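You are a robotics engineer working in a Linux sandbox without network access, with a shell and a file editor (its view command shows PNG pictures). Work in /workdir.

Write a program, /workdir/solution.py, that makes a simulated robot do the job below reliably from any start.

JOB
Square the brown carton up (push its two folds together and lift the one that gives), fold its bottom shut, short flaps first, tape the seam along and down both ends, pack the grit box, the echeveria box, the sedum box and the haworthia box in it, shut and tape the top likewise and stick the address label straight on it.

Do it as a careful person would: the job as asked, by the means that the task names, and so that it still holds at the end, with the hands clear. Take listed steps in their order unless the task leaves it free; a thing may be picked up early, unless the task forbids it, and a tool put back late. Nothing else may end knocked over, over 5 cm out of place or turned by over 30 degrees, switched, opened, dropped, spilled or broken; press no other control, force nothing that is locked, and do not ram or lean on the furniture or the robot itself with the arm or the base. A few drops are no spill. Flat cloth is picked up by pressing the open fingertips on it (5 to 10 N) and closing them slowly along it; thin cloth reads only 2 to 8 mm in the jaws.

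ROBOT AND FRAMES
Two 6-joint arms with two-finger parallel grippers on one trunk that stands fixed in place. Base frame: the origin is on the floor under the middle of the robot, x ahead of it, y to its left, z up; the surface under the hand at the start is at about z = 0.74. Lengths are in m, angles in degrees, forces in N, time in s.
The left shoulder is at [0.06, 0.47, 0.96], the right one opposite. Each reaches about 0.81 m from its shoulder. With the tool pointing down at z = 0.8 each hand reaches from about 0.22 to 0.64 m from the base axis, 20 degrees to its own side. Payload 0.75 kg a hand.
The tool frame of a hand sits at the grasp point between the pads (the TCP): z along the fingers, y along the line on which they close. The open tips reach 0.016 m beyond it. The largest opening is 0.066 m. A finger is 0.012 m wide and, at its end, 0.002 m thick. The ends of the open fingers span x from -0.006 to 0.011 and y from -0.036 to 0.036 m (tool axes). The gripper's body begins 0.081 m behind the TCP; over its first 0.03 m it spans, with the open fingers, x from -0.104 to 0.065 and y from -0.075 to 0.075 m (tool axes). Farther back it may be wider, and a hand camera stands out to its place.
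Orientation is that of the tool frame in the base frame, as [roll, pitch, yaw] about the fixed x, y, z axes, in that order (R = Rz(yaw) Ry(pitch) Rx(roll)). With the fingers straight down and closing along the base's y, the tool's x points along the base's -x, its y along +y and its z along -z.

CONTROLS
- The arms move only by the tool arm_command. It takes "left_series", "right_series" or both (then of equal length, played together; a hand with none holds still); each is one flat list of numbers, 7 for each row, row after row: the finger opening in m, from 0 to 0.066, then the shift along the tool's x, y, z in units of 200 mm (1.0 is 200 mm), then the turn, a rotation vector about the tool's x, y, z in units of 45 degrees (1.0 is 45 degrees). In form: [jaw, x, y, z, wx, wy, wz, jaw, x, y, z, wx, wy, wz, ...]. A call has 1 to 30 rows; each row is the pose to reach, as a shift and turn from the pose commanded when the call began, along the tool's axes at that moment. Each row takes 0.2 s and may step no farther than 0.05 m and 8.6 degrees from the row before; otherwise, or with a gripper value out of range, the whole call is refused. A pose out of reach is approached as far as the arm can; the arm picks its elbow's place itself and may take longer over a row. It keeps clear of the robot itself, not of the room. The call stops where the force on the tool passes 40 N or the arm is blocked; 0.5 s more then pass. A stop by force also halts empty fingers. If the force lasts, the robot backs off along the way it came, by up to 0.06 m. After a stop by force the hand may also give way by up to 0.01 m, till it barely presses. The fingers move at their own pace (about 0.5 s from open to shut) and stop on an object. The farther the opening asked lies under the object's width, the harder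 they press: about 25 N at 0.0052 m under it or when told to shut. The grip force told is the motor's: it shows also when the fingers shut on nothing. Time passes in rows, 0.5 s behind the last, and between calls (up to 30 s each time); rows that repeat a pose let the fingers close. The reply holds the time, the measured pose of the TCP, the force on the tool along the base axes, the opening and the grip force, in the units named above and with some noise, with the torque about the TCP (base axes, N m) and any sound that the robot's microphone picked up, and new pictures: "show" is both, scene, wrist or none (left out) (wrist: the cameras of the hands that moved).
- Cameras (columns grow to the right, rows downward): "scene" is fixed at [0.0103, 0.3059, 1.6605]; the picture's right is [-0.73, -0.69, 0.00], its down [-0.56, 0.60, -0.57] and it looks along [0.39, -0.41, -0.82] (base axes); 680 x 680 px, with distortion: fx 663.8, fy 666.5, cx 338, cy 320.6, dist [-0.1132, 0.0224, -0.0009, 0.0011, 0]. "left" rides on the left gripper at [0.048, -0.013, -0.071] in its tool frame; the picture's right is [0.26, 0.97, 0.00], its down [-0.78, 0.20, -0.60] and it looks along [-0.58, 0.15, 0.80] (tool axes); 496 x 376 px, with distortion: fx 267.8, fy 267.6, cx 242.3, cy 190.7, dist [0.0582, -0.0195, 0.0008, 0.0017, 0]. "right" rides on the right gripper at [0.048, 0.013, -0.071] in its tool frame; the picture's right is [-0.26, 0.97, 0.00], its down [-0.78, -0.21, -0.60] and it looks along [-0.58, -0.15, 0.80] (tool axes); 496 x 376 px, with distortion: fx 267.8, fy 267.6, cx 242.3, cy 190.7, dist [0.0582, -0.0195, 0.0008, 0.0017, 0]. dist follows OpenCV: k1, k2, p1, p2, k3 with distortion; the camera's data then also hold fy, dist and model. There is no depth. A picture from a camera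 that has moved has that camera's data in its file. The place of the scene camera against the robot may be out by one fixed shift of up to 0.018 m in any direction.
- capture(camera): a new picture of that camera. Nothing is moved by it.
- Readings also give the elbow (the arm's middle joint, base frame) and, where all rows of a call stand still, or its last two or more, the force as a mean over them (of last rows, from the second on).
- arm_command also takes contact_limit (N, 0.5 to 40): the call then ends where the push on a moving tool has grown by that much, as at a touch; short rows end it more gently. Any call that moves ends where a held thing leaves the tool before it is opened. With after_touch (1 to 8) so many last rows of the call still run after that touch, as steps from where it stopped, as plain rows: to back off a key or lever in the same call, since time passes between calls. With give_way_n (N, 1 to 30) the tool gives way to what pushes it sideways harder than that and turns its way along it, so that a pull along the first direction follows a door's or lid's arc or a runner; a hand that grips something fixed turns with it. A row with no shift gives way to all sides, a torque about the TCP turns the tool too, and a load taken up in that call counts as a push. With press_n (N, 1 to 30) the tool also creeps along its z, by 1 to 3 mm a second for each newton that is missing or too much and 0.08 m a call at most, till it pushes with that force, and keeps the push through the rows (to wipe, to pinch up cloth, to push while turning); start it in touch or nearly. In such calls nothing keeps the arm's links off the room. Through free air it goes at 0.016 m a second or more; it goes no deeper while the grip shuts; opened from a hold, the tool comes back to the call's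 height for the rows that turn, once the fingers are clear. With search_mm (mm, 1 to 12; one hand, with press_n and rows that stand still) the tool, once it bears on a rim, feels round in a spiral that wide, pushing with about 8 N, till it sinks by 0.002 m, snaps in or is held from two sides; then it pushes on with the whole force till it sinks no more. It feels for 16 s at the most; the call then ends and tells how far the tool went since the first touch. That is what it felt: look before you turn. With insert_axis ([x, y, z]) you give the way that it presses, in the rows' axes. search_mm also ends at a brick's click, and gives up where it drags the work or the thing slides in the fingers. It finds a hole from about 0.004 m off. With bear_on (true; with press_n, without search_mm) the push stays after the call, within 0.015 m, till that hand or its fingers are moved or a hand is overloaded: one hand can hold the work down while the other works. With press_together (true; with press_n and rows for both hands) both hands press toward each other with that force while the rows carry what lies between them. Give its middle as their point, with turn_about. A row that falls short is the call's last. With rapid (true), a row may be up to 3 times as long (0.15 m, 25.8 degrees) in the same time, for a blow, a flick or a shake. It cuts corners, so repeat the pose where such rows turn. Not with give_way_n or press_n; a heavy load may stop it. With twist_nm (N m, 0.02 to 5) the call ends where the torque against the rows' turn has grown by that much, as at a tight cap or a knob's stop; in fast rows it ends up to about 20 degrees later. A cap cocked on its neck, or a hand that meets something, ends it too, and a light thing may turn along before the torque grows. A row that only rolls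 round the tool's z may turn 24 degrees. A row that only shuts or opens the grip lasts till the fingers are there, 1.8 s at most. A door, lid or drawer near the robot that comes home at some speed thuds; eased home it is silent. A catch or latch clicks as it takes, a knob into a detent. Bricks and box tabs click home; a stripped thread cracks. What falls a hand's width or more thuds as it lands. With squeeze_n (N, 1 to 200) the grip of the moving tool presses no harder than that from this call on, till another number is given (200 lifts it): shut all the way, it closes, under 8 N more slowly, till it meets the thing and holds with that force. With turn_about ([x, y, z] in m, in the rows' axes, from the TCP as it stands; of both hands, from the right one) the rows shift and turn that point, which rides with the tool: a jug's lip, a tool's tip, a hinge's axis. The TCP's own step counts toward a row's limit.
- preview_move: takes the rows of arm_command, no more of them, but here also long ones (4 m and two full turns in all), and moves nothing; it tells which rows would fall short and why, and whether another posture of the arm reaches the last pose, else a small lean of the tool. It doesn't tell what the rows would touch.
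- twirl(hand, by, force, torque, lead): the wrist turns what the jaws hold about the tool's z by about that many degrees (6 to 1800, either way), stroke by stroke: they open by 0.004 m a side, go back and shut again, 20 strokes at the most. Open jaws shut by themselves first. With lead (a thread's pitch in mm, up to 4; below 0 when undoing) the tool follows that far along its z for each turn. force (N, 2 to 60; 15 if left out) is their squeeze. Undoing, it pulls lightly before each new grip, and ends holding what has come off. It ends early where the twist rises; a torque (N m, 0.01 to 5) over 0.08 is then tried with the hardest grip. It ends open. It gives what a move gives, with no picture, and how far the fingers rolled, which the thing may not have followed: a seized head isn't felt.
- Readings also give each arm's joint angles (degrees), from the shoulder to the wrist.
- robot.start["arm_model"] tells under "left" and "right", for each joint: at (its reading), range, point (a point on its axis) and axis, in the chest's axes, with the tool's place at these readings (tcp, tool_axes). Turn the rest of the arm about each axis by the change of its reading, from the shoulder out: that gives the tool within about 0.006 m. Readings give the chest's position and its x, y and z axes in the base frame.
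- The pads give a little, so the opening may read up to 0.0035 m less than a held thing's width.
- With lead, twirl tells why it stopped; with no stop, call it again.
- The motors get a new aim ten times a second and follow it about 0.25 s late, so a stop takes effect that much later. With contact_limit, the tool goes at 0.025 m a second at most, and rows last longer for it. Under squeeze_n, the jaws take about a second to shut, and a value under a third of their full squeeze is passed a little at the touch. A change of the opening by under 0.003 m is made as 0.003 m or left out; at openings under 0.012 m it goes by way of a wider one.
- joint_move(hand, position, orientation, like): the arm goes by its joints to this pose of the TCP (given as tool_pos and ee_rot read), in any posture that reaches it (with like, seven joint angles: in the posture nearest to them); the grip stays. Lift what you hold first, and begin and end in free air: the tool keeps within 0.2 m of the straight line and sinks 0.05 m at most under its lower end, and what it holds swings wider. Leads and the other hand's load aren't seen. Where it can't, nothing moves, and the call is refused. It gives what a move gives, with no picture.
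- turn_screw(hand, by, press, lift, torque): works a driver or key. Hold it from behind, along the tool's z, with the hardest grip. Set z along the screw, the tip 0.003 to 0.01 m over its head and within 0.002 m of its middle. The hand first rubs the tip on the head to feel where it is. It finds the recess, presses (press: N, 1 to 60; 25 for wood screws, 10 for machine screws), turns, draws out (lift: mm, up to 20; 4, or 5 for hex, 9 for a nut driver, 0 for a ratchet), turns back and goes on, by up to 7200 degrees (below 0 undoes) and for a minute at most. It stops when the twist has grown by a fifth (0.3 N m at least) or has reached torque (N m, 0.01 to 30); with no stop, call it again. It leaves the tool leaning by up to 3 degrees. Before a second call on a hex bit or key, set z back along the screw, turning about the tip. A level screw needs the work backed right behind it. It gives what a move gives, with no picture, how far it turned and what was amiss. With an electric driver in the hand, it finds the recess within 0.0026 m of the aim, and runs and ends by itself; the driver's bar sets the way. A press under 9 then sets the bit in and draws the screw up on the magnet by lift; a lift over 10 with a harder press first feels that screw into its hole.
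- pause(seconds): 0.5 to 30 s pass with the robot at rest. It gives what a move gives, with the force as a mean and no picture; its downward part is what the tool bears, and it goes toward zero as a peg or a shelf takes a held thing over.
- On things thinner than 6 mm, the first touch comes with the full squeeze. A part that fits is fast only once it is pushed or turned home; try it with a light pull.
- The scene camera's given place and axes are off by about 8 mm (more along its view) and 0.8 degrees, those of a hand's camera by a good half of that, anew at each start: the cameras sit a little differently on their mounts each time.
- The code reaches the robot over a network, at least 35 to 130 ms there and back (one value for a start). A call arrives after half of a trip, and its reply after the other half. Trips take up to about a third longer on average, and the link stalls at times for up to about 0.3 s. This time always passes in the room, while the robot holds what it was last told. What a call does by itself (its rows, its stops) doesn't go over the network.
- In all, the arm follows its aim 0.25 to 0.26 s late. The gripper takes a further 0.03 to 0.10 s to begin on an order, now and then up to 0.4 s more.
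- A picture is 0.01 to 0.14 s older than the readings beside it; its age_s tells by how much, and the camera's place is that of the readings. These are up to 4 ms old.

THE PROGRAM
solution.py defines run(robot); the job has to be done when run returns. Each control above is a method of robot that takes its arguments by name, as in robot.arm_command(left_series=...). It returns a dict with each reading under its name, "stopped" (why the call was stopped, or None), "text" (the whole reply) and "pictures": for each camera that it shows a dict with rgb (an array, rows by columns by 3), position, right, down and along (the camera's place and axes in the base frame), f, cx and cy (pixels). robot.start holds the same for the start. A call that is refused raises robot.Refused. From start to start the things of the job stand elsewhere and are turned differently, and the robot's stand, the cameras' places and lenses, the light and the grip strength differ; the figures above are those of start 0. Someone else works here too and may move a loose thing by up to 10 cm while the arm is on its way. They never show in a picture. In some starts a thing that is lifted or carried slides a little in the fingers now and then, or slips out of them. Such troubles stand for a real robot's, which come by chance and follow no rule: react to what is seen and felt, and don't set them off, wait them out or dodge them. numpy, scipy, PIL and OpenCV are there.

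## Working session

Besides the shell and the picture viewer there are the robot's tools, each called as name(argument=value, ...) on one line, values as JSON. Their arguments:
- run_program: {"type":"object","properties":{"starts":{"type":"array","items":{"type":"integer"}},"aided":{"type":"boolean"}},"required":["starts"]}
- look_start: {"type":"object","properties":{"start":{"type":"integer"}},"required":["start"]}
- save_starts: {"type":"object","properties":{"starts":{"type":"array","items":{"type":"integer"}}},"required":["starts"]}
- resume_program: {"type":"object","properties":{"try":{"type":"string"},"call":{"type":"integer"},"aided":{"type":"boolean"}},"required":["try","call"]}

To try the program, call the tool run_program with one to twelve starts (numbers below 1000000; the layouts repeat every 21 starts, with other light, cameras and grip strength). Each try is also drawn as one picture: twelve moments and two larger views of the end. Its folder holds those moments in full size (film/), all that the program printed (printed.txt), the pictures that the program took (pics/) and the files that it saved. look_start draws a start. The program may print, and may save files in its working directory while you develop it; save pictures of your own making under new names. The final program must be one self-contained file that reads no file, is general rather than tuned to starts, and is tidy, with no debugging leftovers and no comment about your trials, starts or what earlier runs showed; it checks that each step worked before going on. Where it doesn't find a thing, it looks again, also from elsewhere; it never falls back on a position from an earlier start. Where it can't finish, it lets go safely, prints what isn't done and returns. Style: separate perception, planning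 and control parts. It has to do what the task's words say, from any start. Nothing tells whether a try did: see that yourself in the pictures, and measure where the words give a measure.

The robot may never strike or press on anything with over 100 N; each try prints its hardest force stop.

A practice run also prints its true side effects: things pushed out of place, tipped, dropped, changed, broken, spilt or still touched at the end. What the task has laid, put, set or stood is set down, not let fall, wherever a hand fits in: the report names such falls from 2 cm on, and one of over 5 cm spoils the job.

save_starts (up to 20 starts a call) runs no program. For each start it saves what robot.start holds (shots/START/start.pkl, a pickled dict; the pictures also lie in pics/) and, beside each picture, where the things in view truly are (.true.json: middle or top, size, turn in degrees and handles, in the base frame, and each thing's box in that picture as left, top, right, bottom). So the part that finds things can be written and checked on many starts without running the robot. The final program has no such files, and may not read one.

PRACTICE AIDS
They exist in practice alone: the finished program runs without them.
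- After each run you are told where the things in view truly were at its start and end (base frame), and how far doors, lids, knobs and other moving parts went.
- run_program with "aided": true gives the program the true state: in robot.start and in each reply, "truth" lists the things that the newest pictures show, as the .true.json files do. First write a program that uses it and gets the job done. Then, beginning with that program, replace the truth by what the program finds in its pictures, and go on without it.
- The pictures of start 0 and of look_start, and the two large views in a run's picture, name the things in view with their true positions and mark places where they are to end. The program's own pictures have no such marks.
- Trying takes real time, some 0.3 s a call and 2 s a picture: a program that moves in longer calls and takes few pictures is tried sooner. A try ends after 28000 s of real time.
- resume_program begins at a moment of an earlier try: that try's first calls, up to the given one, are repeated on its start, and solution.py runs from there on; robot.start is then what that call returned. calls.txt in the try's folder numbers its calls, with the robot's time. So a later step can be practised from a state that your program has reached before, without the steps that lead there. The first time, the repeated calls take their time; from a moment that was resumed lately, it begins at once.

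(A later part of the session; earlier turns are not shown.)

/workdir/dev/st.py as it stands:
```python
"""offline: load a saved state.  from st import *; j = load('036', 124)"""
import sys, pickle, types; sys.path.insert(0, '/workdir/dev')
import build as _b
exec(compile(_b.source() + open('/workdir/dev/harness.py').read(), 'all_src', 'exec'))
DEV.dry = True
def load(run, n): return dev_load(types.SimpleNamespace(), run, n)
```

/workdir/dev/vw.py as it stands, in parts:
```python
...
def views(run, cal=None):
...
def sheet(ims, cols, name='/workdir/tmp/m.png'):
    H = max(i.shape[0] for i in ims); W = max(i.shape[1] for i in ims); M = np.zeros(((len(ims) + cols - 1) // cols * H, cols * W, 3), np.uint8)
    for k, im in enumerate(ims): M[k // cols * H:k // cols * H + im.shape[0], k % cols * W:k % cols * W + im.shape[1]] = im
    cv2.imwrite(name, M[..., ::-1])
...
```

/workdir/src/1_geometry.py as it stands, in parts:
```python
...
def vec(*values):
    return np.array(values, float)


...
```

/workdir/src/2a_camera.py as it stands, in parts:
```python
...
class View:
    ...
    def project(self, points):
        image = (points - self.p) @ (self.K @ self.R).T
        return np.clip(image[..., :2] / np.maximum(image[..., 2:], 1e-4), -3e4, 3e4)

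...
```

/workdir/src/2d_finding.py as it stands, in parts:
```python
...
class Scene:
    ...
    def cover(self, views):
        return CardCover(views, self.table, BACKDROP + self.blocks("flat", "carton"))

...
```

```bash
cd /workdir; grep -h "held_gun" runs/078_*/log.txt runs/077_*/log.txt runs/076_*/log.txt runs/075_*/log.txt -H | sed 's/runs\///; s/log.txt//' | cut -c1-140; ls runs/078_start33/pics | tail -3; cat tmp/v.py; sed -n 1,224p src/2a_camera.py
```

```text
078_start13/:524    find_held_gun roller [114 35 146] was [114 34 149] sure 3.86 true [114 35 152] True 0.2s
078_start13/:1008    find_held_gun roller [123 36 137] was [114 34 149] sure 4.13 true [122 35 143] True 0.3s
078_start14/:433    find_held_gun roller [116 33 144] was [114 34 149] sure 0.96 true [112 34 152] True 0.3s
078_start14/:996    find_held_gun roller [115 34 144] was [114 34 149] sure 0.44 true [109 34 153] True 0.3s
078_start15/:435    find_held_gun roller [117 33 145] was [114 34 149] sure 3.98 true [121 23 147] True 0.2s
078_start15/:913    find_held_gun roller [116 33 144] was [114 34 149] sure 4.25 true [116 25 148] True 0.2s
078_start18/:393    find_held_gun roller [127 33 138] was [114 34 149] sure 3.89 true [134 30 134] True 0.2s
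078_start18/:895    find_held_gun roller [128 34 138] was [114 34 149] sure 4.02 true [132 32 137] True 0.3s
078_start25/:396    find_held_gun roller [119 35 145] was [114 34 149] sure 3.08 true [117 34 147] True 0.1s
078_start31/:396    find_held_gun roller [125 35 135] was [114 34 149] sure 5.28 true [125 38 140] True 0.2s
078_start31/:882    find_held_gun roller [122 34 137] was [114 34 149] sure 5.26 true [123 37 140] True 0.2s
078_start32/:411    find_held_gun roller [126 33 138] was [114 34 149] sure 4.02 true [141 34 127] True 0.1s
078_start32/:886    find_held_gun roller [125 33 139] was [114 34 149] sure 4.17 true [139 33 130] True 0.2s
078_start33/:620    find_held_gun roller [117 32 137] was [114 34 149] sure 0.42 true [122 33 142] True 0.3s
078_start33/:1142    find_held_gun roller [117 34 142] was [114 34 149] sure 0.28 true [124 35 140] True 0.2s
078_start33/:1307    find_held_gun roller [124 34 135] was [114 34 149] sure 0.30 true [125 34 138] True 0.3s
078_start33/:1428    find_held_gun roller [113 33 142] was [114 34 149] sure 1.01 true [124 32 142] True 0.4s
077_start14/:393    find_held_gun roller [118 33 142] was [114 34 149] sure 1.35 true [113 35 150] True 0.4s
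077_start14/:1082    find_held_gun roller [118 34 141] was [114 34 149] sure 0.09 true [112 34 150] True 0.2s
077_start15/:412    find_held_gun roller [117 34 148] was [114 34 149] sure 3.87 true [119 25 148] True 0.2s
077_start16/:463    find_held_gun roller [111 36 152] was [114 34 149] sure 3.92 true [111 35 151] True 0.4s
077_start16/:942    find_held_gun roller [111 36 151] was [114 34 149] sure 4.14 true [111 33 151] True 0.2s
077_start17/:358    find_held_gun roller [120 33 145] was [114 34 149] sure 4.30 true [113 34 153] True 0.4s
077_start17/:833    find_held_gun roller [128 34 141] was [114 34 149] sure 4.14 true [122 32 148] True 0.2s
077_start22/:400    find_held_gun roller [122 35 150] was [114 34 149] sure 1.34 true [125 38 145] True 0.2s
077_start22/:910    find_held_gun roller [121 35 147] was [114 34 149] sure 2.51 true [123 37 143] True 0.1s
077_start3/:375    find_held_gun roller [118 35 144] was [114 34 149] sure 2.24 true [120 30 145] True 0.6s
077_start3/:970    find_held_gun roller [118 35 141] was [114 34 149] sure 2.66 true [121 30 143] True 0.6s
077_start31/:380    find_held_gun roller [119 32 129] was [114 34 149] sure 5.24 true [123 39 140] True 0.2s
077_start31/:486    find_held_gun roller [120 33 127] was [114 34 149] sure 5.28 true [124 38 138] True 0.3s
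077_start31/:592    find_held_gun roller [120 32 128] was [114 34 149] sure 5.23 true [125 35 141] True 0.3s
077_start31/:698    find_held_gun roller [120 31 129] was [114 34 149] sure 5.21 true [125 34 141] True 0.3s
076_start1/:373    find_held_gun roller [126 36 145] was [114 34 149] sure 4.44 true [130 39 138] True 0.1s
076_start1/:842    find_held_gun roller [123 36 148] was [114 34 149] sure 4.43 true [125 40 142] True 0.2s
076_start10/:376    find_held_gun roller [118 35 147] was [114 34 149] sure 4.56 true [119 37 150] True 0.2s
076_start11/:372    find_held_gun roller [121 34 140] was [114 34 149] sure 1.81 true [139 36 128] True 0.1s
076_start12/:463    find_held_gun roller [124 32 135] was [114 34 149] sure 3.75 true [123 34 138] True 0.2s
076_start12/:1649    find_held_gun roller [125 33 133] was [114 34 149] sure 3.88 true [127 35 135] True 0.1s
076_start4/:378    find_held_gun roller [106 37 158] was [114 34 149] sure 3.79 true [100 34 162] True 0.1s
076_start4/:936    find_held_gun roller [105 37 159] was [114 34 149] sure 3.93 true [98 32 163] True 0.2s
076_start4/:1047    find_held_gun roller [110 36 154] was [114 34 149] sure 4.01 true [104 31 159] True 0.2s
076_start7/:374    find_held_gun roller [128 33 141] was [114 34 149] sure 3.08 true [139 35 133] True 0.1s
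076_start7/:834    find_held_gun roller [127 33 139] was [114 34 149] sure 3.85 true [138 36 132] True 0.2s
076_start8/:443    find_held_gun roller [127 35 140] was [114 34 149] sure 1.25 true [130 37 137] True 0.1s
076_start8/:980    find_held_gun roller [125 35 140] was [114 34 149] sure 1.49 true [131 36 135] True 0.1s
076_start9/:406    find_held_gun roller [126 33 141] was [114 34 149] sure 5.29 true [120 32 143] True 0.1s
076_start9/:897    find_held_gun roller [128 33 141] was [114 34 149] sure 5.45 true [122 34 143] True 0.4s
075_start1/:415    find_held_gun roller [122 36 150] was [114 34 149] sure 4.36 true [126 39 144] True 0.2s
075_start1/:536    find_held_gun roller [123 37 149] was [114 34 149] sure 4.53 true [127 41 141] True 0.1s
075_start1/:1055    find_held_gun roller [117 36 151] was [114 34 149] sure 4.30 true [120 39 145] True 0.2s
075_start1/:1179    find_held_gun roller [126 36 146] was [114 34 149] sure 4.74 true [128 40 140] True 0.2s
075_start1/:1322    find_held_gun roller [121 37 147] was [114 34 149] sure 4.74 true [124 40 141] True 0.1s
075_start19/:410    find_held_gun roller [126 33 139] was [114 34 149] sure 1.84 true [125 29 141] True 0.1s
075_start19/:876    find_held_gun roller [124 34 140] was [114 34 149] sure 2.00 true [122 32 143] True 0.2s
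075_start2/:376    find_held_gun roller [104 33 151] was [114 34 149] sure 3.79 true [111 32 150] True 0.1s
075_start2/:895    find_held_gun roller [115 34 144] was [114 34 149] sure 3.61 true [121 32 144] True 0.1s
075_start20/:435    find_held_gun roller [117 33 148] was [114 34 149] sure 3.51 true [117 38 149] True 0.1s
075_start20/:912    find_held_gun roller [119 33 145] was [114 34 149] sure 3.32 true [118 38 148] True 0.2s
075_start4/:484    find_held_gun roller [105 37 162] was [114 34 149] sure 3.74 true [98 33 165] True 0.2s
075_start5/:380    find_held_gun roller [111 34 151] was [114 34 149] sure 1.13 true [109 33 156] True 0.1s
075_start5/:903    find_held_gun roller [114 34 149] was [114 34 149] sure 0.74 true [112 35 152] True 0.2s
075_start6/:376    find_held_gun roller [113 32 147] was [114 34 149] sure 4.07 true [118 35 146] True 0.1s
075_start6/:857    find_held_gun roller [113 32 148] was [114 34 149] sure 4.01 true [117 35 148] True 0.1s
075_start7/:375    find_held_gun roller [127 34 141] was [114 34 149] sure 3.43 true [139 34 133] True 0.2s
075_start7/:860    find_held_gun roller [126 34 139] was [114 34 149] sure 3.71 true [138 33 132] True 0.1s
996_scene.png
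998_scene.json
998_scene.png
"""v.py RUN cols scale n1 n2 ... : pictures by call number (scene ones cropped round the carton)"""
from vw import *
import sys
V = views(sys.argv[1]); cols, sc = int(sys.argv[2]), float(sys.argv[3]); ims = []
if not sys.argv[4:]: print(' '.join('%d%s' % (v.meta['n'], v.name[0]) for v in V)); sys.exit()
for n in map(int, sys.argv[4:]):
    v = min(V, key=lambda v: abs(v.meta['n'] - n))
    if v.name == 'scene':
        c = np.clip(v.project(vec(0.42, -0.16, 0.85)).astype(int), (165, 125), (680 - 165, 680 - 125)); im = canvas(v, sc * 1.5, (c[0] - 165, c[1] - 125, c[0] + 165, c[1] + 125))[0]
    else: im = canvas(v, sc)[0]
    cv2.putText(im, '%d %s' % (v.meta['n'], v.meta['tag']), (4, 14), 0, 0.45, (255, 255, 0), 1); ims.append(im)
sheet(ims, cols)
# ----------------------------------------------------------------------------
# Perception: cameras and self-calibration
# ----------------------------------------------------------------------------

TABLE_COLOUR = vec(-0.09, -0.2)


class View:
    """One undistorted picture; `p` and `R` hold its calibrated place, `free` its usable pixels."""

    def __init__(self, name, picture, joints=None):
        self.name, self.joints = name, joints
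        u, _, vt = np.linalg.svd(np.array([picture[k] for k in ("right", "down", "along")], float))
        self.told = np.array(picture["position"], float), u @ vt
        self.p, self.R = self.told
        self.K = np.array([[picture["f"], 0, picture["cx"]],
                           [0, picture.get("fy", picture["f"]), picture["cy"]], [0, 0, 1.0]])
        rgb, lens = np.asarray(picture["rgb"]), np.array(picture.get("dist", [0] * 5), float)
        self.rgb = cv2.undistort(rgb, self.K, lens)
        filled = cv2.undistort(np.full(rgb.shape[:2], 255, np.uint8), self.K, lens)
        self.free = cv2.erode(filled, np.ones((5, 5)), borderValue=0) == 255
        self.cast, self.maps = np.zeros(2), {}

    def project(self, points):
        image = (points - self.p) @ (self.K @ self.R).T
        return np.clip(image[..., :2] / np.maximum(image[..., 2:], 1e-4), -3e4, 3e4)

    def bearings(self, pixels):
        """Unit rays in the camera's axes."""
        return unit(np.c_[pixels, np.ones(len(pixels))] @ np.linalg.inv(self.K).T)

    def sample(self, image, points):
        """The image's values where the points show; NaN where they are hidden or outside."""
        pixels = self.project(points).astype(np.float32).reshape(-1, 2)
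        rows = np.resize(pixels, (len(pixels) // 4096 + 1, min(len(pixels), 4096), 2))
        values = cv2.remap(image, rows, None, cv2.INTER_LINEAR, borderValue=(math.nan,) * 4)
        return values.reshape(-1, *image.shape[2:])[:len(pixels)].reshape(
            points.shape[:-1] + image.shape[2:])

    def without(self, hidden):
        """A copy in which these pixels count as hidden."""
        view = copy.copy(self)
        view.free, view.maps = self.free & ~hidden, {}
        view.colours = np.where(view.free[..., None], self.colours, np.float32("nan"))
        return view

    def tinted(self, cast):
        """A copy with this further cast taken out."""
        view = copy.copy(self)
        view.colours, view.maps = self.colours - np.float32([*cast, 0]), {}
        return view

    def tints(self):
        """The logarithms of red to green, of blue to green, and of the brightness."""
        red, green, blue = cv2.split(cv2.log(cv2.GaussianBlur(np.float32(self.rgb), (0, 0), 0.8) + 12))
        tints = cv2.merge([red - green, blue - green, (red + green + blue) / 3])
        tints[~self.free] = math.nan
        return tints

    @cached_property
    def colours(self):
        return self.tints() - np.float32([*self.cast, 0])


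class Calibration:
    """The offsets of the joint readings and of the cameras' mounts, and the cameras' casts.

    The offsets are found by a bundle adjustment over features that several pictures share.
    """
    SLOTS = {"left": slice(6, 12), "right": slice(18, 24), "scene": slice(24, 30)}
    JOINTS = {"left": slice(0, 6), "right": slice(12, 18)}
    SPREAD = np.r_[np.tile([1.0, 0.3, 0.3, 3, 3, 3, 0.004, 0.004, 0.004, 0.25, 0.25, 0.25], 2),
                   [0.012] * 3, [0.8] * 3]

    def __init__(self):
        self.x = np.zeros(30)
        self.covariance = np.diag(self.SPREAD ** 2)
        self.casts = dict.fromkeys(self.SLOTS, np.zeros(2))

    def offsets(self, hand):
        return self.x[self.JOINTS[hand]]

    def place(self, view):
        """Give the view its true place and cast; returns how the place varies with the unknowns."""
        view.cast = self.casts[view.name]
        p, R = view.told
        axes = np.eye(3)
        slope = np.zeros((6, 30))
        if view.name != "scene":
            q = view.joints + self.offsets(view.name)
            tcp_told, axes_told = forward(view.name, view.joints)[:2]
            tcp, axes = forward(view.name, q)[:2]
            change = axes @ axes_told.T
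            p, R = tcp + change @ (p - tcp_told), R @ change.T
            directions, points = joint_axes(view.name, q)
            slope[:, self.JOINTS[view.name]] = np.radians(
                np.c_[np.cross(directions, p - points), directions].T)
        mount = self.x[self.SLOTS[view.name]]
        view.p, view.R = p + axes @ mount[:3], R @ turned(axes @ mount[3:]).T
        slope[:, self.SLOTS[view.name]] = np.kron(np.diag([1, math.radians(1)]), axes)
        return slope

    def balance(self, views):
        """Find each camera's colour cast from how the table looks in it."""
        spots = grid_points(np.arange(0.35, 0.7, 0.01), np.arange(-0.6, 0.36, 0.01), [TABLE])
        for name in self.casts:
            casts = np.vstack([view.sample(view.tints(), spots) for view in views if view.name == name])
            casts = casts[casts[:, 2] > 3.6, :2] - TABLE_COLOUR
            for reach in (0.2, 0.12, 0.07):
                near = casts[np.linalg.norm(casts - self.casts[name], axis=1) < reach]
                if len(near) > 100:
                    self.casts[name] = np.median(near, 0)
        for view in views:
            self.place(view)

    def solve(self, views):
        """False if the views share too few features."""
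        marks = [find_features(view) for view in views]
        pairs = {(a, b): match_features(marks[a][1], marks[b][1])
                 for a in range(len(views)) for b in range(a)}
        for tolerance in (0.06, 0.01, 0.003):
            for view in views:
                self.place(view)
            tracks = link_features(views, marks, pairs, tolerance)
            if len(tracks) < 30:
                return False
            self.adjust(views, marks, tracks, coarse=tolerance > 0.005)
        return True

    def adjust(self, views, marks, tracks, coarse):
        seen_by = np.array([v for track in tracks for v, _ in track])
        point_of = np.array([k for k, track in enumerate(tracks) for _ in track])
        bearings = np.array([marks[v][0][i] for track in tracks for v, i in track])
        across = unit(np.cross(bearings, [0, 1, 0]))
        focal = np.array([views[v].K[0, 0] for v in seen_by])
        gauge = np.stack([across, np.cross(bearings, across)], 1) * focal[:, None, None]

        def per_point(values):
            total = np.zeros((len(tracks),) + values.shape[1:])
            np.add.at(total, point_of, values)
            return total

        points = None
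        for step in range(14):
            slopes = np.array([self.place(view) for view in views])[seen_by]
            origins = np.array([view.p for view in views])[seen_by]
            planes = gauge @ np.array([view.R for view in views])[seen_by]
            if points is None:
                normal = planes.transpose(0, 2, 1) @ planes
                points = np.linalg.solve(per_point(normal) + np.eye(3),
                                         per_point(normal @ origins[..., None]))[..., 0]
            rays = points[point_of] - origins
            depth = np.linalg.norm(rays, axis=1)[:, None, None]
            rays = unit(rays)[:, None, :]
            error = (planes * rays).sum(2, keepdims=True)
            miss = np.linalg.norm(error[..., 0], axis=1)
            weight = 1 / (1 + (miss / max(0.8, 30 * coarse * 0.6 ** step)) ** 2)[:, None, None]
            by_point = (planes - error * rays) / depth
            by_unknown = np.concatenate([-by_point, np.cross(planes, rays)], 2) @ slopes
            wp, wu = ((j * weight).transpose(0, 2, 1) for j in (by_point, by_unknown))
            soft = np.linalg.inv(per_point(wp @ by_point) + 100 * np.eye(3))
            link, pull = per_point(wu @ by_point), per_point(wp @ error)
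            self.covariance = np.linalg.inv(
                (wu @ by_unknown).sum(0) - (link @ soft @ link.transpose(0, 2, 1)).sum(0)
                + np.diag(self.SPREAD ** -2))
            change = -self.covariance @ (((wu @ error).sum(0) - (link @ soft @ pull).sum(0))[:, 0]
                                         + self.x / self.SPREAD ** 2)
            self.x = self.x + change
            points = points - (soft @ (pull + link.transpose(0, 2, 1) @ change[:, None]))[..., 0]
        for view in views:
            self.place(view)


def find_features(view):
    """Bearings and descriptors of the picture's SIFT features."""
    sift = cv2.SIFT_create(contrastThreshold=0.015, enable_precise_upscale=True)
    keys, looks = sift.detectAndCompute(cv2.cvtColor(view.rgb, cv2.COLOR_RGB2GRAY),
                                        view.free.astype(np.uint8))
    if len(keys) < 2:
        return np.zeros((0, 3)), np.zeros((0, 128))
    return (view.bearings(np.array([key.pt for key in keys])),
            np.sqrt(looks / (looks.sum(1, keepdims=True) + 1e-9)))


def match_features(a, b):
    if min(len(a), len(b)) < 2:
        return np.zeros(0, int), np.zeros(0, int)
    likeness = a @ b.T
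    mine, best = np.arange(len(a)), likeness.argmax(1)
    apart = np.sqrt(np.maximum(2 - 2 * np.partition(likeness, -2, axis=1)[:, -2:], 0))
    good = (likeness.argmax(0)[best] == mine) & (apart[:, 1] < 0.8 * apart[:, 0])
    return mine[good], best[good]


def link_features(views, marks, pairs, tolerance):
    """Chain the matches whose rays meet in the room into tracks of (view, feature)."""
    parent = {}

    def root(key):
        while parent.setdefault(key, key) != key:
            key = parent[key]
        return key

    for (a, b), (i, j) in pairs.items():
        ray_a, ray_b = marks[a][0][i] @ views[a].R, marks[b][0][j] @ views[b].R
        base = views[b].p - views[a].p
        c = (ray_a * ray_b).sum(1)
        s = (ray_a @ base - c * (ray_b @ base)) / np.maximum(1 - c * c, 1e-9)
        t = s * c - ray_b @ base
        gap = np.linalg.norm(ray_a * s[:, None] - base - ray_b * t[:, None], axis=1)
        good = (np.minimum(s, t) > 0.08) & (np.maximum(s, t) < 2) & (gap < tolerance * (s + t))
        i, j = i[good], j[good]
        if tolerance > 0.02 and len(i) >= 10:
            flat = [m[:, :2] / m[:, 2:] for m in (marks[a][0][i], marks[b][0][j])]
            fits = cv2.findEssentialMat(*flat, np.eye(3), cv2.RANSAC, 0.999, 0.004)[1]
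            fits = np.zeros(len(i), bool) if fits is None else fits.ravel() > 0
            i, j = i[fits], j[fits]
        if len(i) >= (10 if tolerance > 0.02 else 4):
            for x, y in zip(i, j):
                parent[root((a, x))] = root((b, y))
    tracks = {}
    for key in list(parent):
        tracks.setdefault(root(key), []).append(key)
    return [t for t in tracks.values() if len({v for v, _ in t}) > 0.8 * len(t)]
```

```bash
cd /workdir; ./py tmp/v.py 078_start33 2 1.0 1141 1142 1306 1307
```

```text
(no output)
```

View /workdir/tmp/m.png

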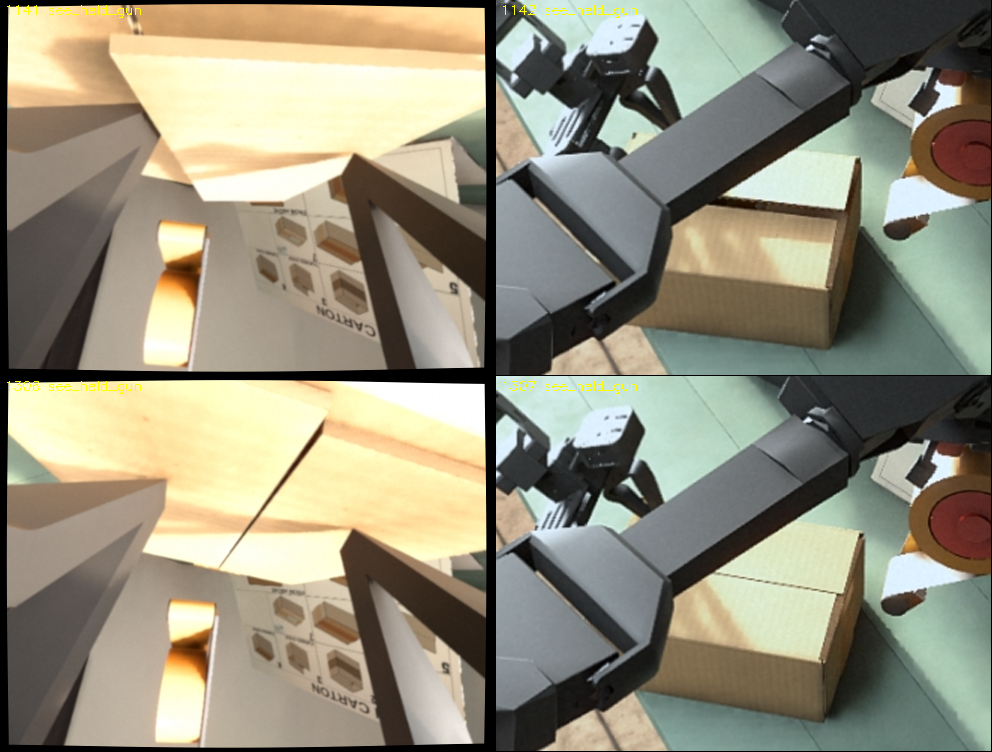

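```bash
cd /workdir; sed -n 1,148p src/2c_matching.py; cat dev/vw.py
```

```text
# ----------------------------------------------------------------------------
# Perception: matching shapes to pictures
# ----------------------------------------------------------------------------

# A colour is a stretch in the plane of View.colours, from its pale to its deep end, and a width.
COLOURS = {"table": ((-0.06, -0.13), (-0.11, -0.27), 0.06),
           "card": ((0.06, -0.27), (0.34, -0.5), 0.08),
           "bleached": ((0.0, 0.0), (0.04, -0.3), 0.06),
           "white": ((0.0, 0.0), (0.05, -0.12), 0.05),
           "green": ((-0.17, -0.38), (-0.32, -0.64), 0.06),
           "yellow": ((0.01, -0.4), (0.17, -1.2), 0.085),
           "pink": ((0.13, 0.02), (0.5, -0.03), 0.08),
           "red": ((0.65, -0.08), (1.3, -0.25), 0.22),
           "orange": ((0.33, -0.62), (0.6, -1.05), 0.14)}


def likeness(view, colour):
    """How well each pixel has the colour, from 0 to 1; NaN where it is hidden.
    Where the light is too much for the camera, its cast is lost."""
    if colour not in view.maps:
        pale, deep, width = COLOURS[colour]
        along = np.float32(deep) - np.float32(pale)
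        off = view.colours[..., :2] - np.float32(pale - view.cast * (colour == "bleached"))
        off -= np.clip(off @ along / (along @ along), 0, 1)[..., None] * along
        view.maps[colour] = 1 / (1 + ((off ** 2).sum(-1) / width ** 2) ** 2)
        if colour in ("bleached", "table"):
            view.maps[colour] *= (view.rgb[..., 0] > 249) == (colour == "bleached")
        if colour == "white":
            brightness = view.colours[..., 2]
            table = np.median(np.r_[brightness[likeness(view, "table") > 0.5], 5])
            view.maps[colour] *= np.clip((brightness - min(table, 5.25)) / 0.2, 0, 1)
    return view.maps[colour]


def placed(poses, points):
    """The points of a shape for each pose of x, y and yaw on the table."""
    poses = np.reshape(poses, (-1, 1, 3))
    flat = (poses[..., 0] + 1j * poses[..., 1]
            + np.exp(1j * np.radians(poses[..., 2])) * (points[:, 0] + 1j * points[:, 1]))
    return np.stack([flat.real, flat.imag, np.broadcast_to(TABLE + points[:, 2], flat.shape)], -1)


def seen_mean(samples, unseen=0.0):
    """The mean over the views that show each point, drawn to 0 where few do."""
    total = count = 0
    for values in samples:
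        total, count = total + np.nan_to_num(values), count + np.isfinite(values)
    return np.where(count, total / (count + 0.3), unseen)


def colour_share(views, colour, poses, points):
    """For each pose, the share of the points that show in the colour."""
    def share(spots):
        return seen_mean(view.sample(likeness(view, colour), spots) for view in views).mean(-1)

    poses = np.reshape(poses, (-1, 3))
    return np.concatenate([share(placed(poses[k:k + 10000], points)) for k in range(0, len(poses), 10000)])


def edge_contrast(views, size, poses, reach, wary=0.7):
    """For each pose, how clearly the edges on all four sides of a block show, from 0 to 1.
    Edges that have the table on their inner side count for less, by the share `wary`."""
    half = vec(size[0], size[1], 0) / 2
    rim, out = np.array([(rz(turn) @ vec(1, t, 0) * half, rz(turn)[:, 0] * reach)
                         for turn in (0, 90, 180, 270)
                         for t in np.linspace(-0.8, 0.8, 6)]).transpose(1, 0, 2)
    top = [placed(poses, rim + size[2] * UP + side * out) for side in (-1, 1)]
    foot = [placed(poses, rim + shift) for shift in (reach * UP, out)]

    def contrast(view, inner, outer):
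        step = view.sample(view.colours, inner) - view.sample(view.colours, outer)
        step = np.sqrt(step ** 2 @ np.float32([1, 1, 0.6]))
        return step / (step + 0.2) * (1 - wary * view.sample(likeness(view, "table"), inner))

    def contrasts():
        for view in views:
            yield contrast(view, *top)
            if size[2] < 0.05:
                faced = (unit(view.p - foot[1]) * (top[1] - top[0])).sum(-1) > 0.4 * reach
                yield np.where(faced, contrast(view, *foot), math.nan)

    sides = seen_mean(contrasts(), 0.27).reshape(len(top[0]), 4, -1).mean(-1)
    return np.sqrt(sides + 0.02).mean(-1) ** 2


def silhouette(view, solids):
    """The pixels that convex solids cover, each given by its corners."""
    mask = np.zeros(view.free.shape, np.uint8)
    for corners in solids:
        depth = ((corners - view.p) @ view.R[2] - 0.015)[:, None]
        ahead = depth[:, 0] > 0
        if ahead.any():
            if not ahead.all():
                a, b, da, db = corners[ahead, None], corners[~ahead], depth[ahead, None], depth[~ahead]
                corners = np.vstack([a[:, 0], *(a + (b - a) * da / (da - db))])
            cv2.fillConvexPoly(mask, cv2.convexHull(np.int32(16 * view.project(corners))), 1, shift=4)
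    return mask


def total(image, mask):
    return cv2.mean(image, mask)[0] * cv2.countNonZero(mask)


def climb(score, start, steps, halvings=4):
    """The values near `start` with the highest score, by a pattern search."""
    best = np.array(start, float)
    height = score(best)
    for moves in (np.diag(steps) / 2 ** k for k in range(halvings + 1)):
        for _ in range(12):
            before = best
            for move in moves:
                for trial in (best + move, best - move):
                    if (value := score(trial)) > height:
                        best, height = trial, value
                        break
            if best is before:
                break
            while (value := score(2 * best - before)) > height:
                before, best, height = best, 2 * best - before, value
    return best


def best_of(score, starts, steps):
    return climb(score, max(starts, key=score), steps)


def poses_round(centre, reach, step, yaws):
    offsets = np.arange(-round(reach / step), round(reach / step) + 1) * step
    return grid_points(centre[0] + offsets, centre[1] + offsets, yaws)


def leading(poses, scores, count):
    order = np.argsort(-scores)[:count]
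    return poses[order], scores[order]


def peaks(poses, scores, count):
    """The best poses, with their scores, round each of a few places that lie apart."""
    while count and len(poses):
        near = np.linalg.norm(poses[:, :2] - poses[np.argmax(scores), :2], axis=1) < 0.05
        yield leading(poses[near], scores[near], 1000)
        poses, scores, count = poses[~near], scores[~near], count - 1


def facing(views, point, count=8):
    """The views that show the point from nearest."""
    shown = [view for view in views if np.isfinite(view.sample(view.colours, point[None])).all()]
    return sorted(shown, key=lambda view: norm(view.p - point) / view.K[0, 0])[:count] or views
"""load the views of a run: V = views('042') -> list of View with .meta, calibrated"""
from st import *
import glob, pickle, os
def views(run, cal=None):
    d = '/workdir/runs/' + run if os.path.isdir('/workdir/runs/' + run) else glob.glob('/workdir/runs/%s*' % run)[0]; x, M = pickle.load(open(d + '/views.pkl', 'rb'))
    F = sorted(glob.glob(d + '/pics/*.png'), key=lambda f: int(f.split('/')[-1].split('_')[0])); ims = {}
    for f in F:
        im = cv2.imread(f)[..., ::-1].copy(); ims.setdefault(int(im.astype(np.int64).sum()), (im, f))
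    C = Calibration(); C.x = x if cal is None else cal; out = []
    for m in M:
        if m['sum'] not in ims: continue
        K = m['K']; pic = dict(rgb=ims[m['sum']][0], position=m['told'][0], right=m['told'][1][0], down=m['told'][1][1], along=m['told'][1][2], f=K[0, 0], fy=K[1, 1], cx=K[0, 2], cy=K[1, 2], dist=m['dist'])
        v = View(m['name'], pic, None if m['name'] == 'scene' else m['read'][m['name']]); C.place(v)
        v.meta = m; v.file = ims[m['sum']][1]; v.q = {h: m['read'][h] + C.offsets(h) for h in HANDS}; hide_robot(v, v.q, m['jaw']); out.append(v)
    if len({v.name for v in out}) == 3: C.balance([v for c in C.casts for v in [v for v in out if v.name == c][:12]]); [C.place(v) for v in out]
    global CAL; CAL = C
    return out
def sheet(ims, cols, name='/workdir/tmp/m.png'):
    H = max(i.shape[0] for i in ims); W = max(i.shape[1] for i in ims); M = np.zeros(((len(ims) + cols - 1) // cols * H, cols * W, 3), np.uint8)
    for k, im in enumerate(ims): M[k // cols * H:k // cols * H + im.shape[0], k % cols * W:k % cols * W + im.shape[1]] = im
    cv2.imwrite(name, M[..., ::-1])
def canvas(v, s=1.0, box=None):
    x0, y0, x1, y1 = box or (0, 0, v.rgb.shape[1], v.rgb.shape[0])
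    im = cv2.resize(v.rgb[y0:y1, x0:x1], None, fx=s, fy=s, interpolation=cv2.INTER_CUBIC if s >= 1 else cv2.INTER_AREA)
    return im, lambda P: ((v.project(P) - (x0, y0) + 0.5) * s - 0.5)
def dots(im, px, col, r=1):
    for p in np.reshape(px, (-1, 2)):
        if np.abs(p).max() < 5000: cv2.circle(im, (int(p[0] * 8), int(p[1] * 8)), int(r * 8), col, -1, cv2.LINE_AA, 3)
```

```bash
cd /workdir; cat tmp/c3.py; cat tmp/c5.py; cat tmp/ro.py; python3 tmp/ro.py 078 | cut -c1-200
```

```text
"""c3.py RUN... : find_carton benchmark"""
from vw import *
import sys, re
for run in sys.argv[1:]:
    V = [v for v in views(run) if not v.meta['quick']]; seen = set()
    for line in open('/workdir/runs/%s/log.txt' % run):
        if 'find_carton' not in line: continue
        n = int(line.split()[0])
        if n in seen: continue
        seen.add(n); W = [v for v in V if v.meta['n'] <= n][-3:]
        k = max([i for i, v in enumerate(W[:-1]) if v.name == 'scene' and W[-1].name == 'scene'] + [-1]); W = W[k + 1:]
        W = [v for v in W if v.meta['tag'] in (W[-1].meta['tag'], 'look_at' if W[-1].meta['tag'] == 'fold_long_flaps' else '')]
        j = load(run + '/', n - 1); rigid = W[-1].meta['tag'] == 'begin'
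        DEV.truth = W[-1].meta['truth']; c, K = tube(); t = vec(c[0], c[1], wrap(heading(K[:, 0]) + 60, 180) - 60)
        top = 'top' if j.carton.stance == 'upright' else 'bottom'
        far, near = ('front', 'back') if j.carton.stance == 'upright' else ('back', 'front')
        F = [DEV.truth.get('%s %s flap' % (s, top), {}).get('now', math.nan) for s in ('right', far, 'left', near)]
        sk = 90 - DEV.truth['left wall']['now']
        prior = replace(j.carton, flaps=tuple(np.round(np.nan_to_num(F) / 25) * 25 * 0 + (j.carton.flaps if abs(np.array(j.carton.flaps) - F).max() < 30 else np.nan_to_num(F) - 8)))
        r, s = find_carton(j.scene.cover(W), prior, rigid)
        cov = j.scene.cover(W); rel = [cov.score(replace(prior, pose=prior.pose + d).plates()) / cov.score(r.plates()) for d in ((0,0,0),(0.025,0,0),(-0.025,0,0),(0,0.025,0),(0,-0.025,0))] if rigid else []
        e = r.pose - t; fl = np.array(r.flaps) - F
        if rigid or np.abs(fl).max() > 12 or norm(e[:2]) > 0.006 or s < 1.3: print(run[-2:], n, ''.join(v.name[0] for v in W), 'R' if rigid else ' ', j.carton.stance[:3], 'err', mm(e[:2]), '%.0f' % e[2], 'sk %.0f/%.0f' % (r.skew, -sk), 'fl', mm(fl / 1000), '%.2f' % s, np.round(rel, 2))
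"""c5.py RUN... : find_carton summary"""
from vw import *
import sys, re
for run in sys.argv[1:]:
    V = [v for v in views(run) if not v.meta['quick']]; seen = set(); out=[]
    for line in open('/workdir/runs/%s/log.txt' % run):
        if 'find_carton' not in line: continue
        n = int(line.split()[0])
        if n in seen: continue
        seen.add(n); W = [v for v in V if v.meta['n'] <= n][-3:]
        k = max([i for i, v in enumerate(W[:-1]) if v.name == 'scene' and W[-1].name == 'scene'] + [-1]); W = W[k + 1:]
        W = [v for v in W if v.meta['tag'] in (W[-1].meta['tag'], 'look_at' if W[-1].meta['tag'] == 'fold_long_flaps' else '')]
        j = load(run + '/', n - 1); rigid = W[-1].meta['tag'] == 'begin'
        DEV.truth = W[-1].meta['truth']; c, K = tube(); t = vec(c[0], c[1], wrap(heading(K[:, 0]) + 60, 180) - 60)
        top = 'top' if j.carton.stance == 'upright' else 'bottom'
        far, near = ('front', 'back') if j.carton.stance == 'upright' else ('back', 'front')
        F = [DEV.truth.get('%s %s flap' % (s, top), {}).get('now', math.nan) for s in ('right', far, 'left', near)]
        prior = replace(j.carton, flaps=tuple(j.carton.flaps if abs(np.array(j.carton.flaps) - F).max() < 30 else np.nan_to_num(F) - 8))
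        r, s = find_carton(j.scene.cover(W), prior, rigid)
        out.append([*(1000*(r.pose - t)[:2]), (r.pose-t)[2], np.nanmax(np.abs(np.array(r.flaps) - F)), s])
    o=np.array(out); d=o[:,:3]-np.median(o[:,:3],0)
    print(run,len(o),'scatter rms %.1f max %.1f yaw %.1f flap mean %.0f max %.0f sure min %.2f med %.2f'%(np.sqrt((d[:,:2]**2).sum(1).mean()),np.hypot(*d[:,:2].T).max(),np.abs(d[:,2]).max(),o[:,3].mean(),o[:,3].max(),o[:,4].min(),np.median(o[:,4])))
import re,glob,sys
import numpy as np
for f in sorted(sum([glob.glob('/workdir/runs/%s*/log.txt'%r) for r in sys.argv[1:]],[])):
    L=open(f).read().split('\n'); 
    for i,l in enumerate(L):
        if 'find_held_gun' in l:
            R=[x for x in L[i:i+60] if re.match(r'\d+ roll',x)]
            out=[]
            for x in R[:9]:
                m=re.search(r'e\[(.*?)\].*true \[(.*?)\]\?? est \[(.*?)\]',x)
                e,t,s=[np.array(list(map(int,g.split()))) for g in m.groups()]
                out.append((x.split()[1],e,t,s))
            if not out: continue
            k=[n for n,o in enumerate(out) if o[0]=='roll']
            print(f.split('/')[-2], l.split()[0], 'sure',l.split('sure ')[1][:4],'bring err',out[0][2]-out[0][3],'start',out[k[1]][2] if len(k)>1 else '', 'climb', (out[k[2]][2],out[k[2]][1]) if len(k)>2 else '', 'half', out[k[3]][2] if len(k)>3 else '')
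078_start13 524 sure 3.86 bring err [ 2  3 -6] start [126   3 -49] climb (array([104,   3,  15]), array([ 2, -2,  4])) half [18 -3 15]
078_start13 1008 sure 4.13 bring err [-1  0 -6] start [126  -1 -55] climb (array([102,   8,  15]), array([3, 0, 5])) half [20  2 15]
078_start14 433 sure 0.96 bring err [ 2  2 -2] start [126   3 -42] climb (array([101,   1,  15]), array([ 1, -1,  1])) half [23  1 14]
078_start14 996 sure 0.44 bring err [ 2  0 -2] start [127  -1 -45] climb (array([102,   1,  15]), array([ 0, -2,  0])) half [20 -3 15]
078_start15 435 sure 3.98 bring err [-2  1 -3] start [126   3 -52] climb (array([98,  1, 14]), array([ 1, -2,  4])) half [12 -3 16]
078_start15 913 sure 4.25 bring err [ 2 -3 -3] start [127  -3 -50] climb (array([102,  -1,  14]), array([ 1, -1,  3])) half [19 -1 14]
078_start18 393 sure 3.89 bring err [ 0  0 -3] start [126   3 -42] climb (array([105,   2,  15]), array([ 1, -2,  0])) half [23 -1 15]
078_start18 895 sure 4.02 bring err [1 3 2] start [126   0 -41] climb (array([105,   2,  15]), array([ 1, -1,  0])) half [22 -5 15]
078_start25 396 sure 3.08 bring err [1 1 1] start [126   1 -47] climb (array([99,  0, 15]), array([1, 0, 1])) half [18  2 15]
078_start31 396 sure 5.28 bring err [ 0  4 -4] start [126   5 -48] climb (array([108,   5,  14]), array([ 3, -3,  2])) half [23  4 15]
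078_start31 882 sure 5.26 bring err [-3 -1 -2] start [125  -1 -48] climb (array([108,   3,  14]), array([ 2, -3,  3])) half [24  2 14]
078_start32 411 sure 4.02 bring err [0 1 1] start [125   3 -44] climb (array([99,  1, 15]), array([ 1, -2,  0])) half [17 -1 15]
078_start32 886 sure 4.17 bring err [-1 -3 -1] start [125  -1 -41] climb (array([104,  -3,  14]), array([ 2, -3,  0])) half [23 -1 14]
078_start33 620 sure 0.42 bring err [ 4 -7  0] start [126  -8 -39] climb (array([101,  -7,  15]), array([ 1,  0, -1])) half [21 -8 15]
078_start33 1142 sure 0.28 bring err [  3 -15   1] start [127 -13 -40] climb (array([ 99, -17,  15]), array([ 1,  0, -2])) half [ 23 -17  15]
078_start33 1307 sure 0.30 bring err [  6 -13  -1] start [127 -16 -39] climb (array([ 99, -20,  16]), array([ 0, -1, -2])) half [ 22 -22  15]
078_start33 1428 sure 1.01 bring err [  3 -12  -5] start  climb  half 
```

```bash
cd /workdir; cat > tmp/ov.py <<'E'
"""ov.py RUN:n ... : the last views up to call n with the card evidence"""
from vw import *
import sys
ims = []
for a in sys.argv[1:]:
    run, n = a.split(':'); n = int(n); V = [v for v in views(run) if n - 9 <= v.meta['n'] <= n and not v.meta['quick']][-3:]
    j = load(run + '/', n); cov = j.scene.cover(V)
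    for v, e in zip(V, cov.evidence):
        E = np.zeros(v.rgb.shape, np.uint8); E[..., 1] = np.clip(e * 255, 0, 255); E[..., 0] = np.clip(-e * 255, 0, 255)
        for im in (v.rgb, E):
            if v.name == 'scene':
                c = np.clip(v.project(vec(0.42, -0.16, 0.85)).astype(int), (165, 125), (680 - 165, 680 - 125)); im = im[c[1] - 125:c[1] + 125, c[0] - 165:c[0] + 165]
            im = cv2.resize(np.ascontiguousarray(im), (264, 200), interpolation=cv2.INTER_AREA); cv2.putText(im, '%s %d %s' % (run[-7:], v.meta['n'], v.name), (4, 14), 0, 0.45, (0, 0, 255), 1); ims.append(im)
sheet(ims, 6)
E
./py tmp/ov.py 078_start14:891 078_start14:907 078_start33:1086 078_start33:1102 078_start25:526
```

```text
(no output)
```

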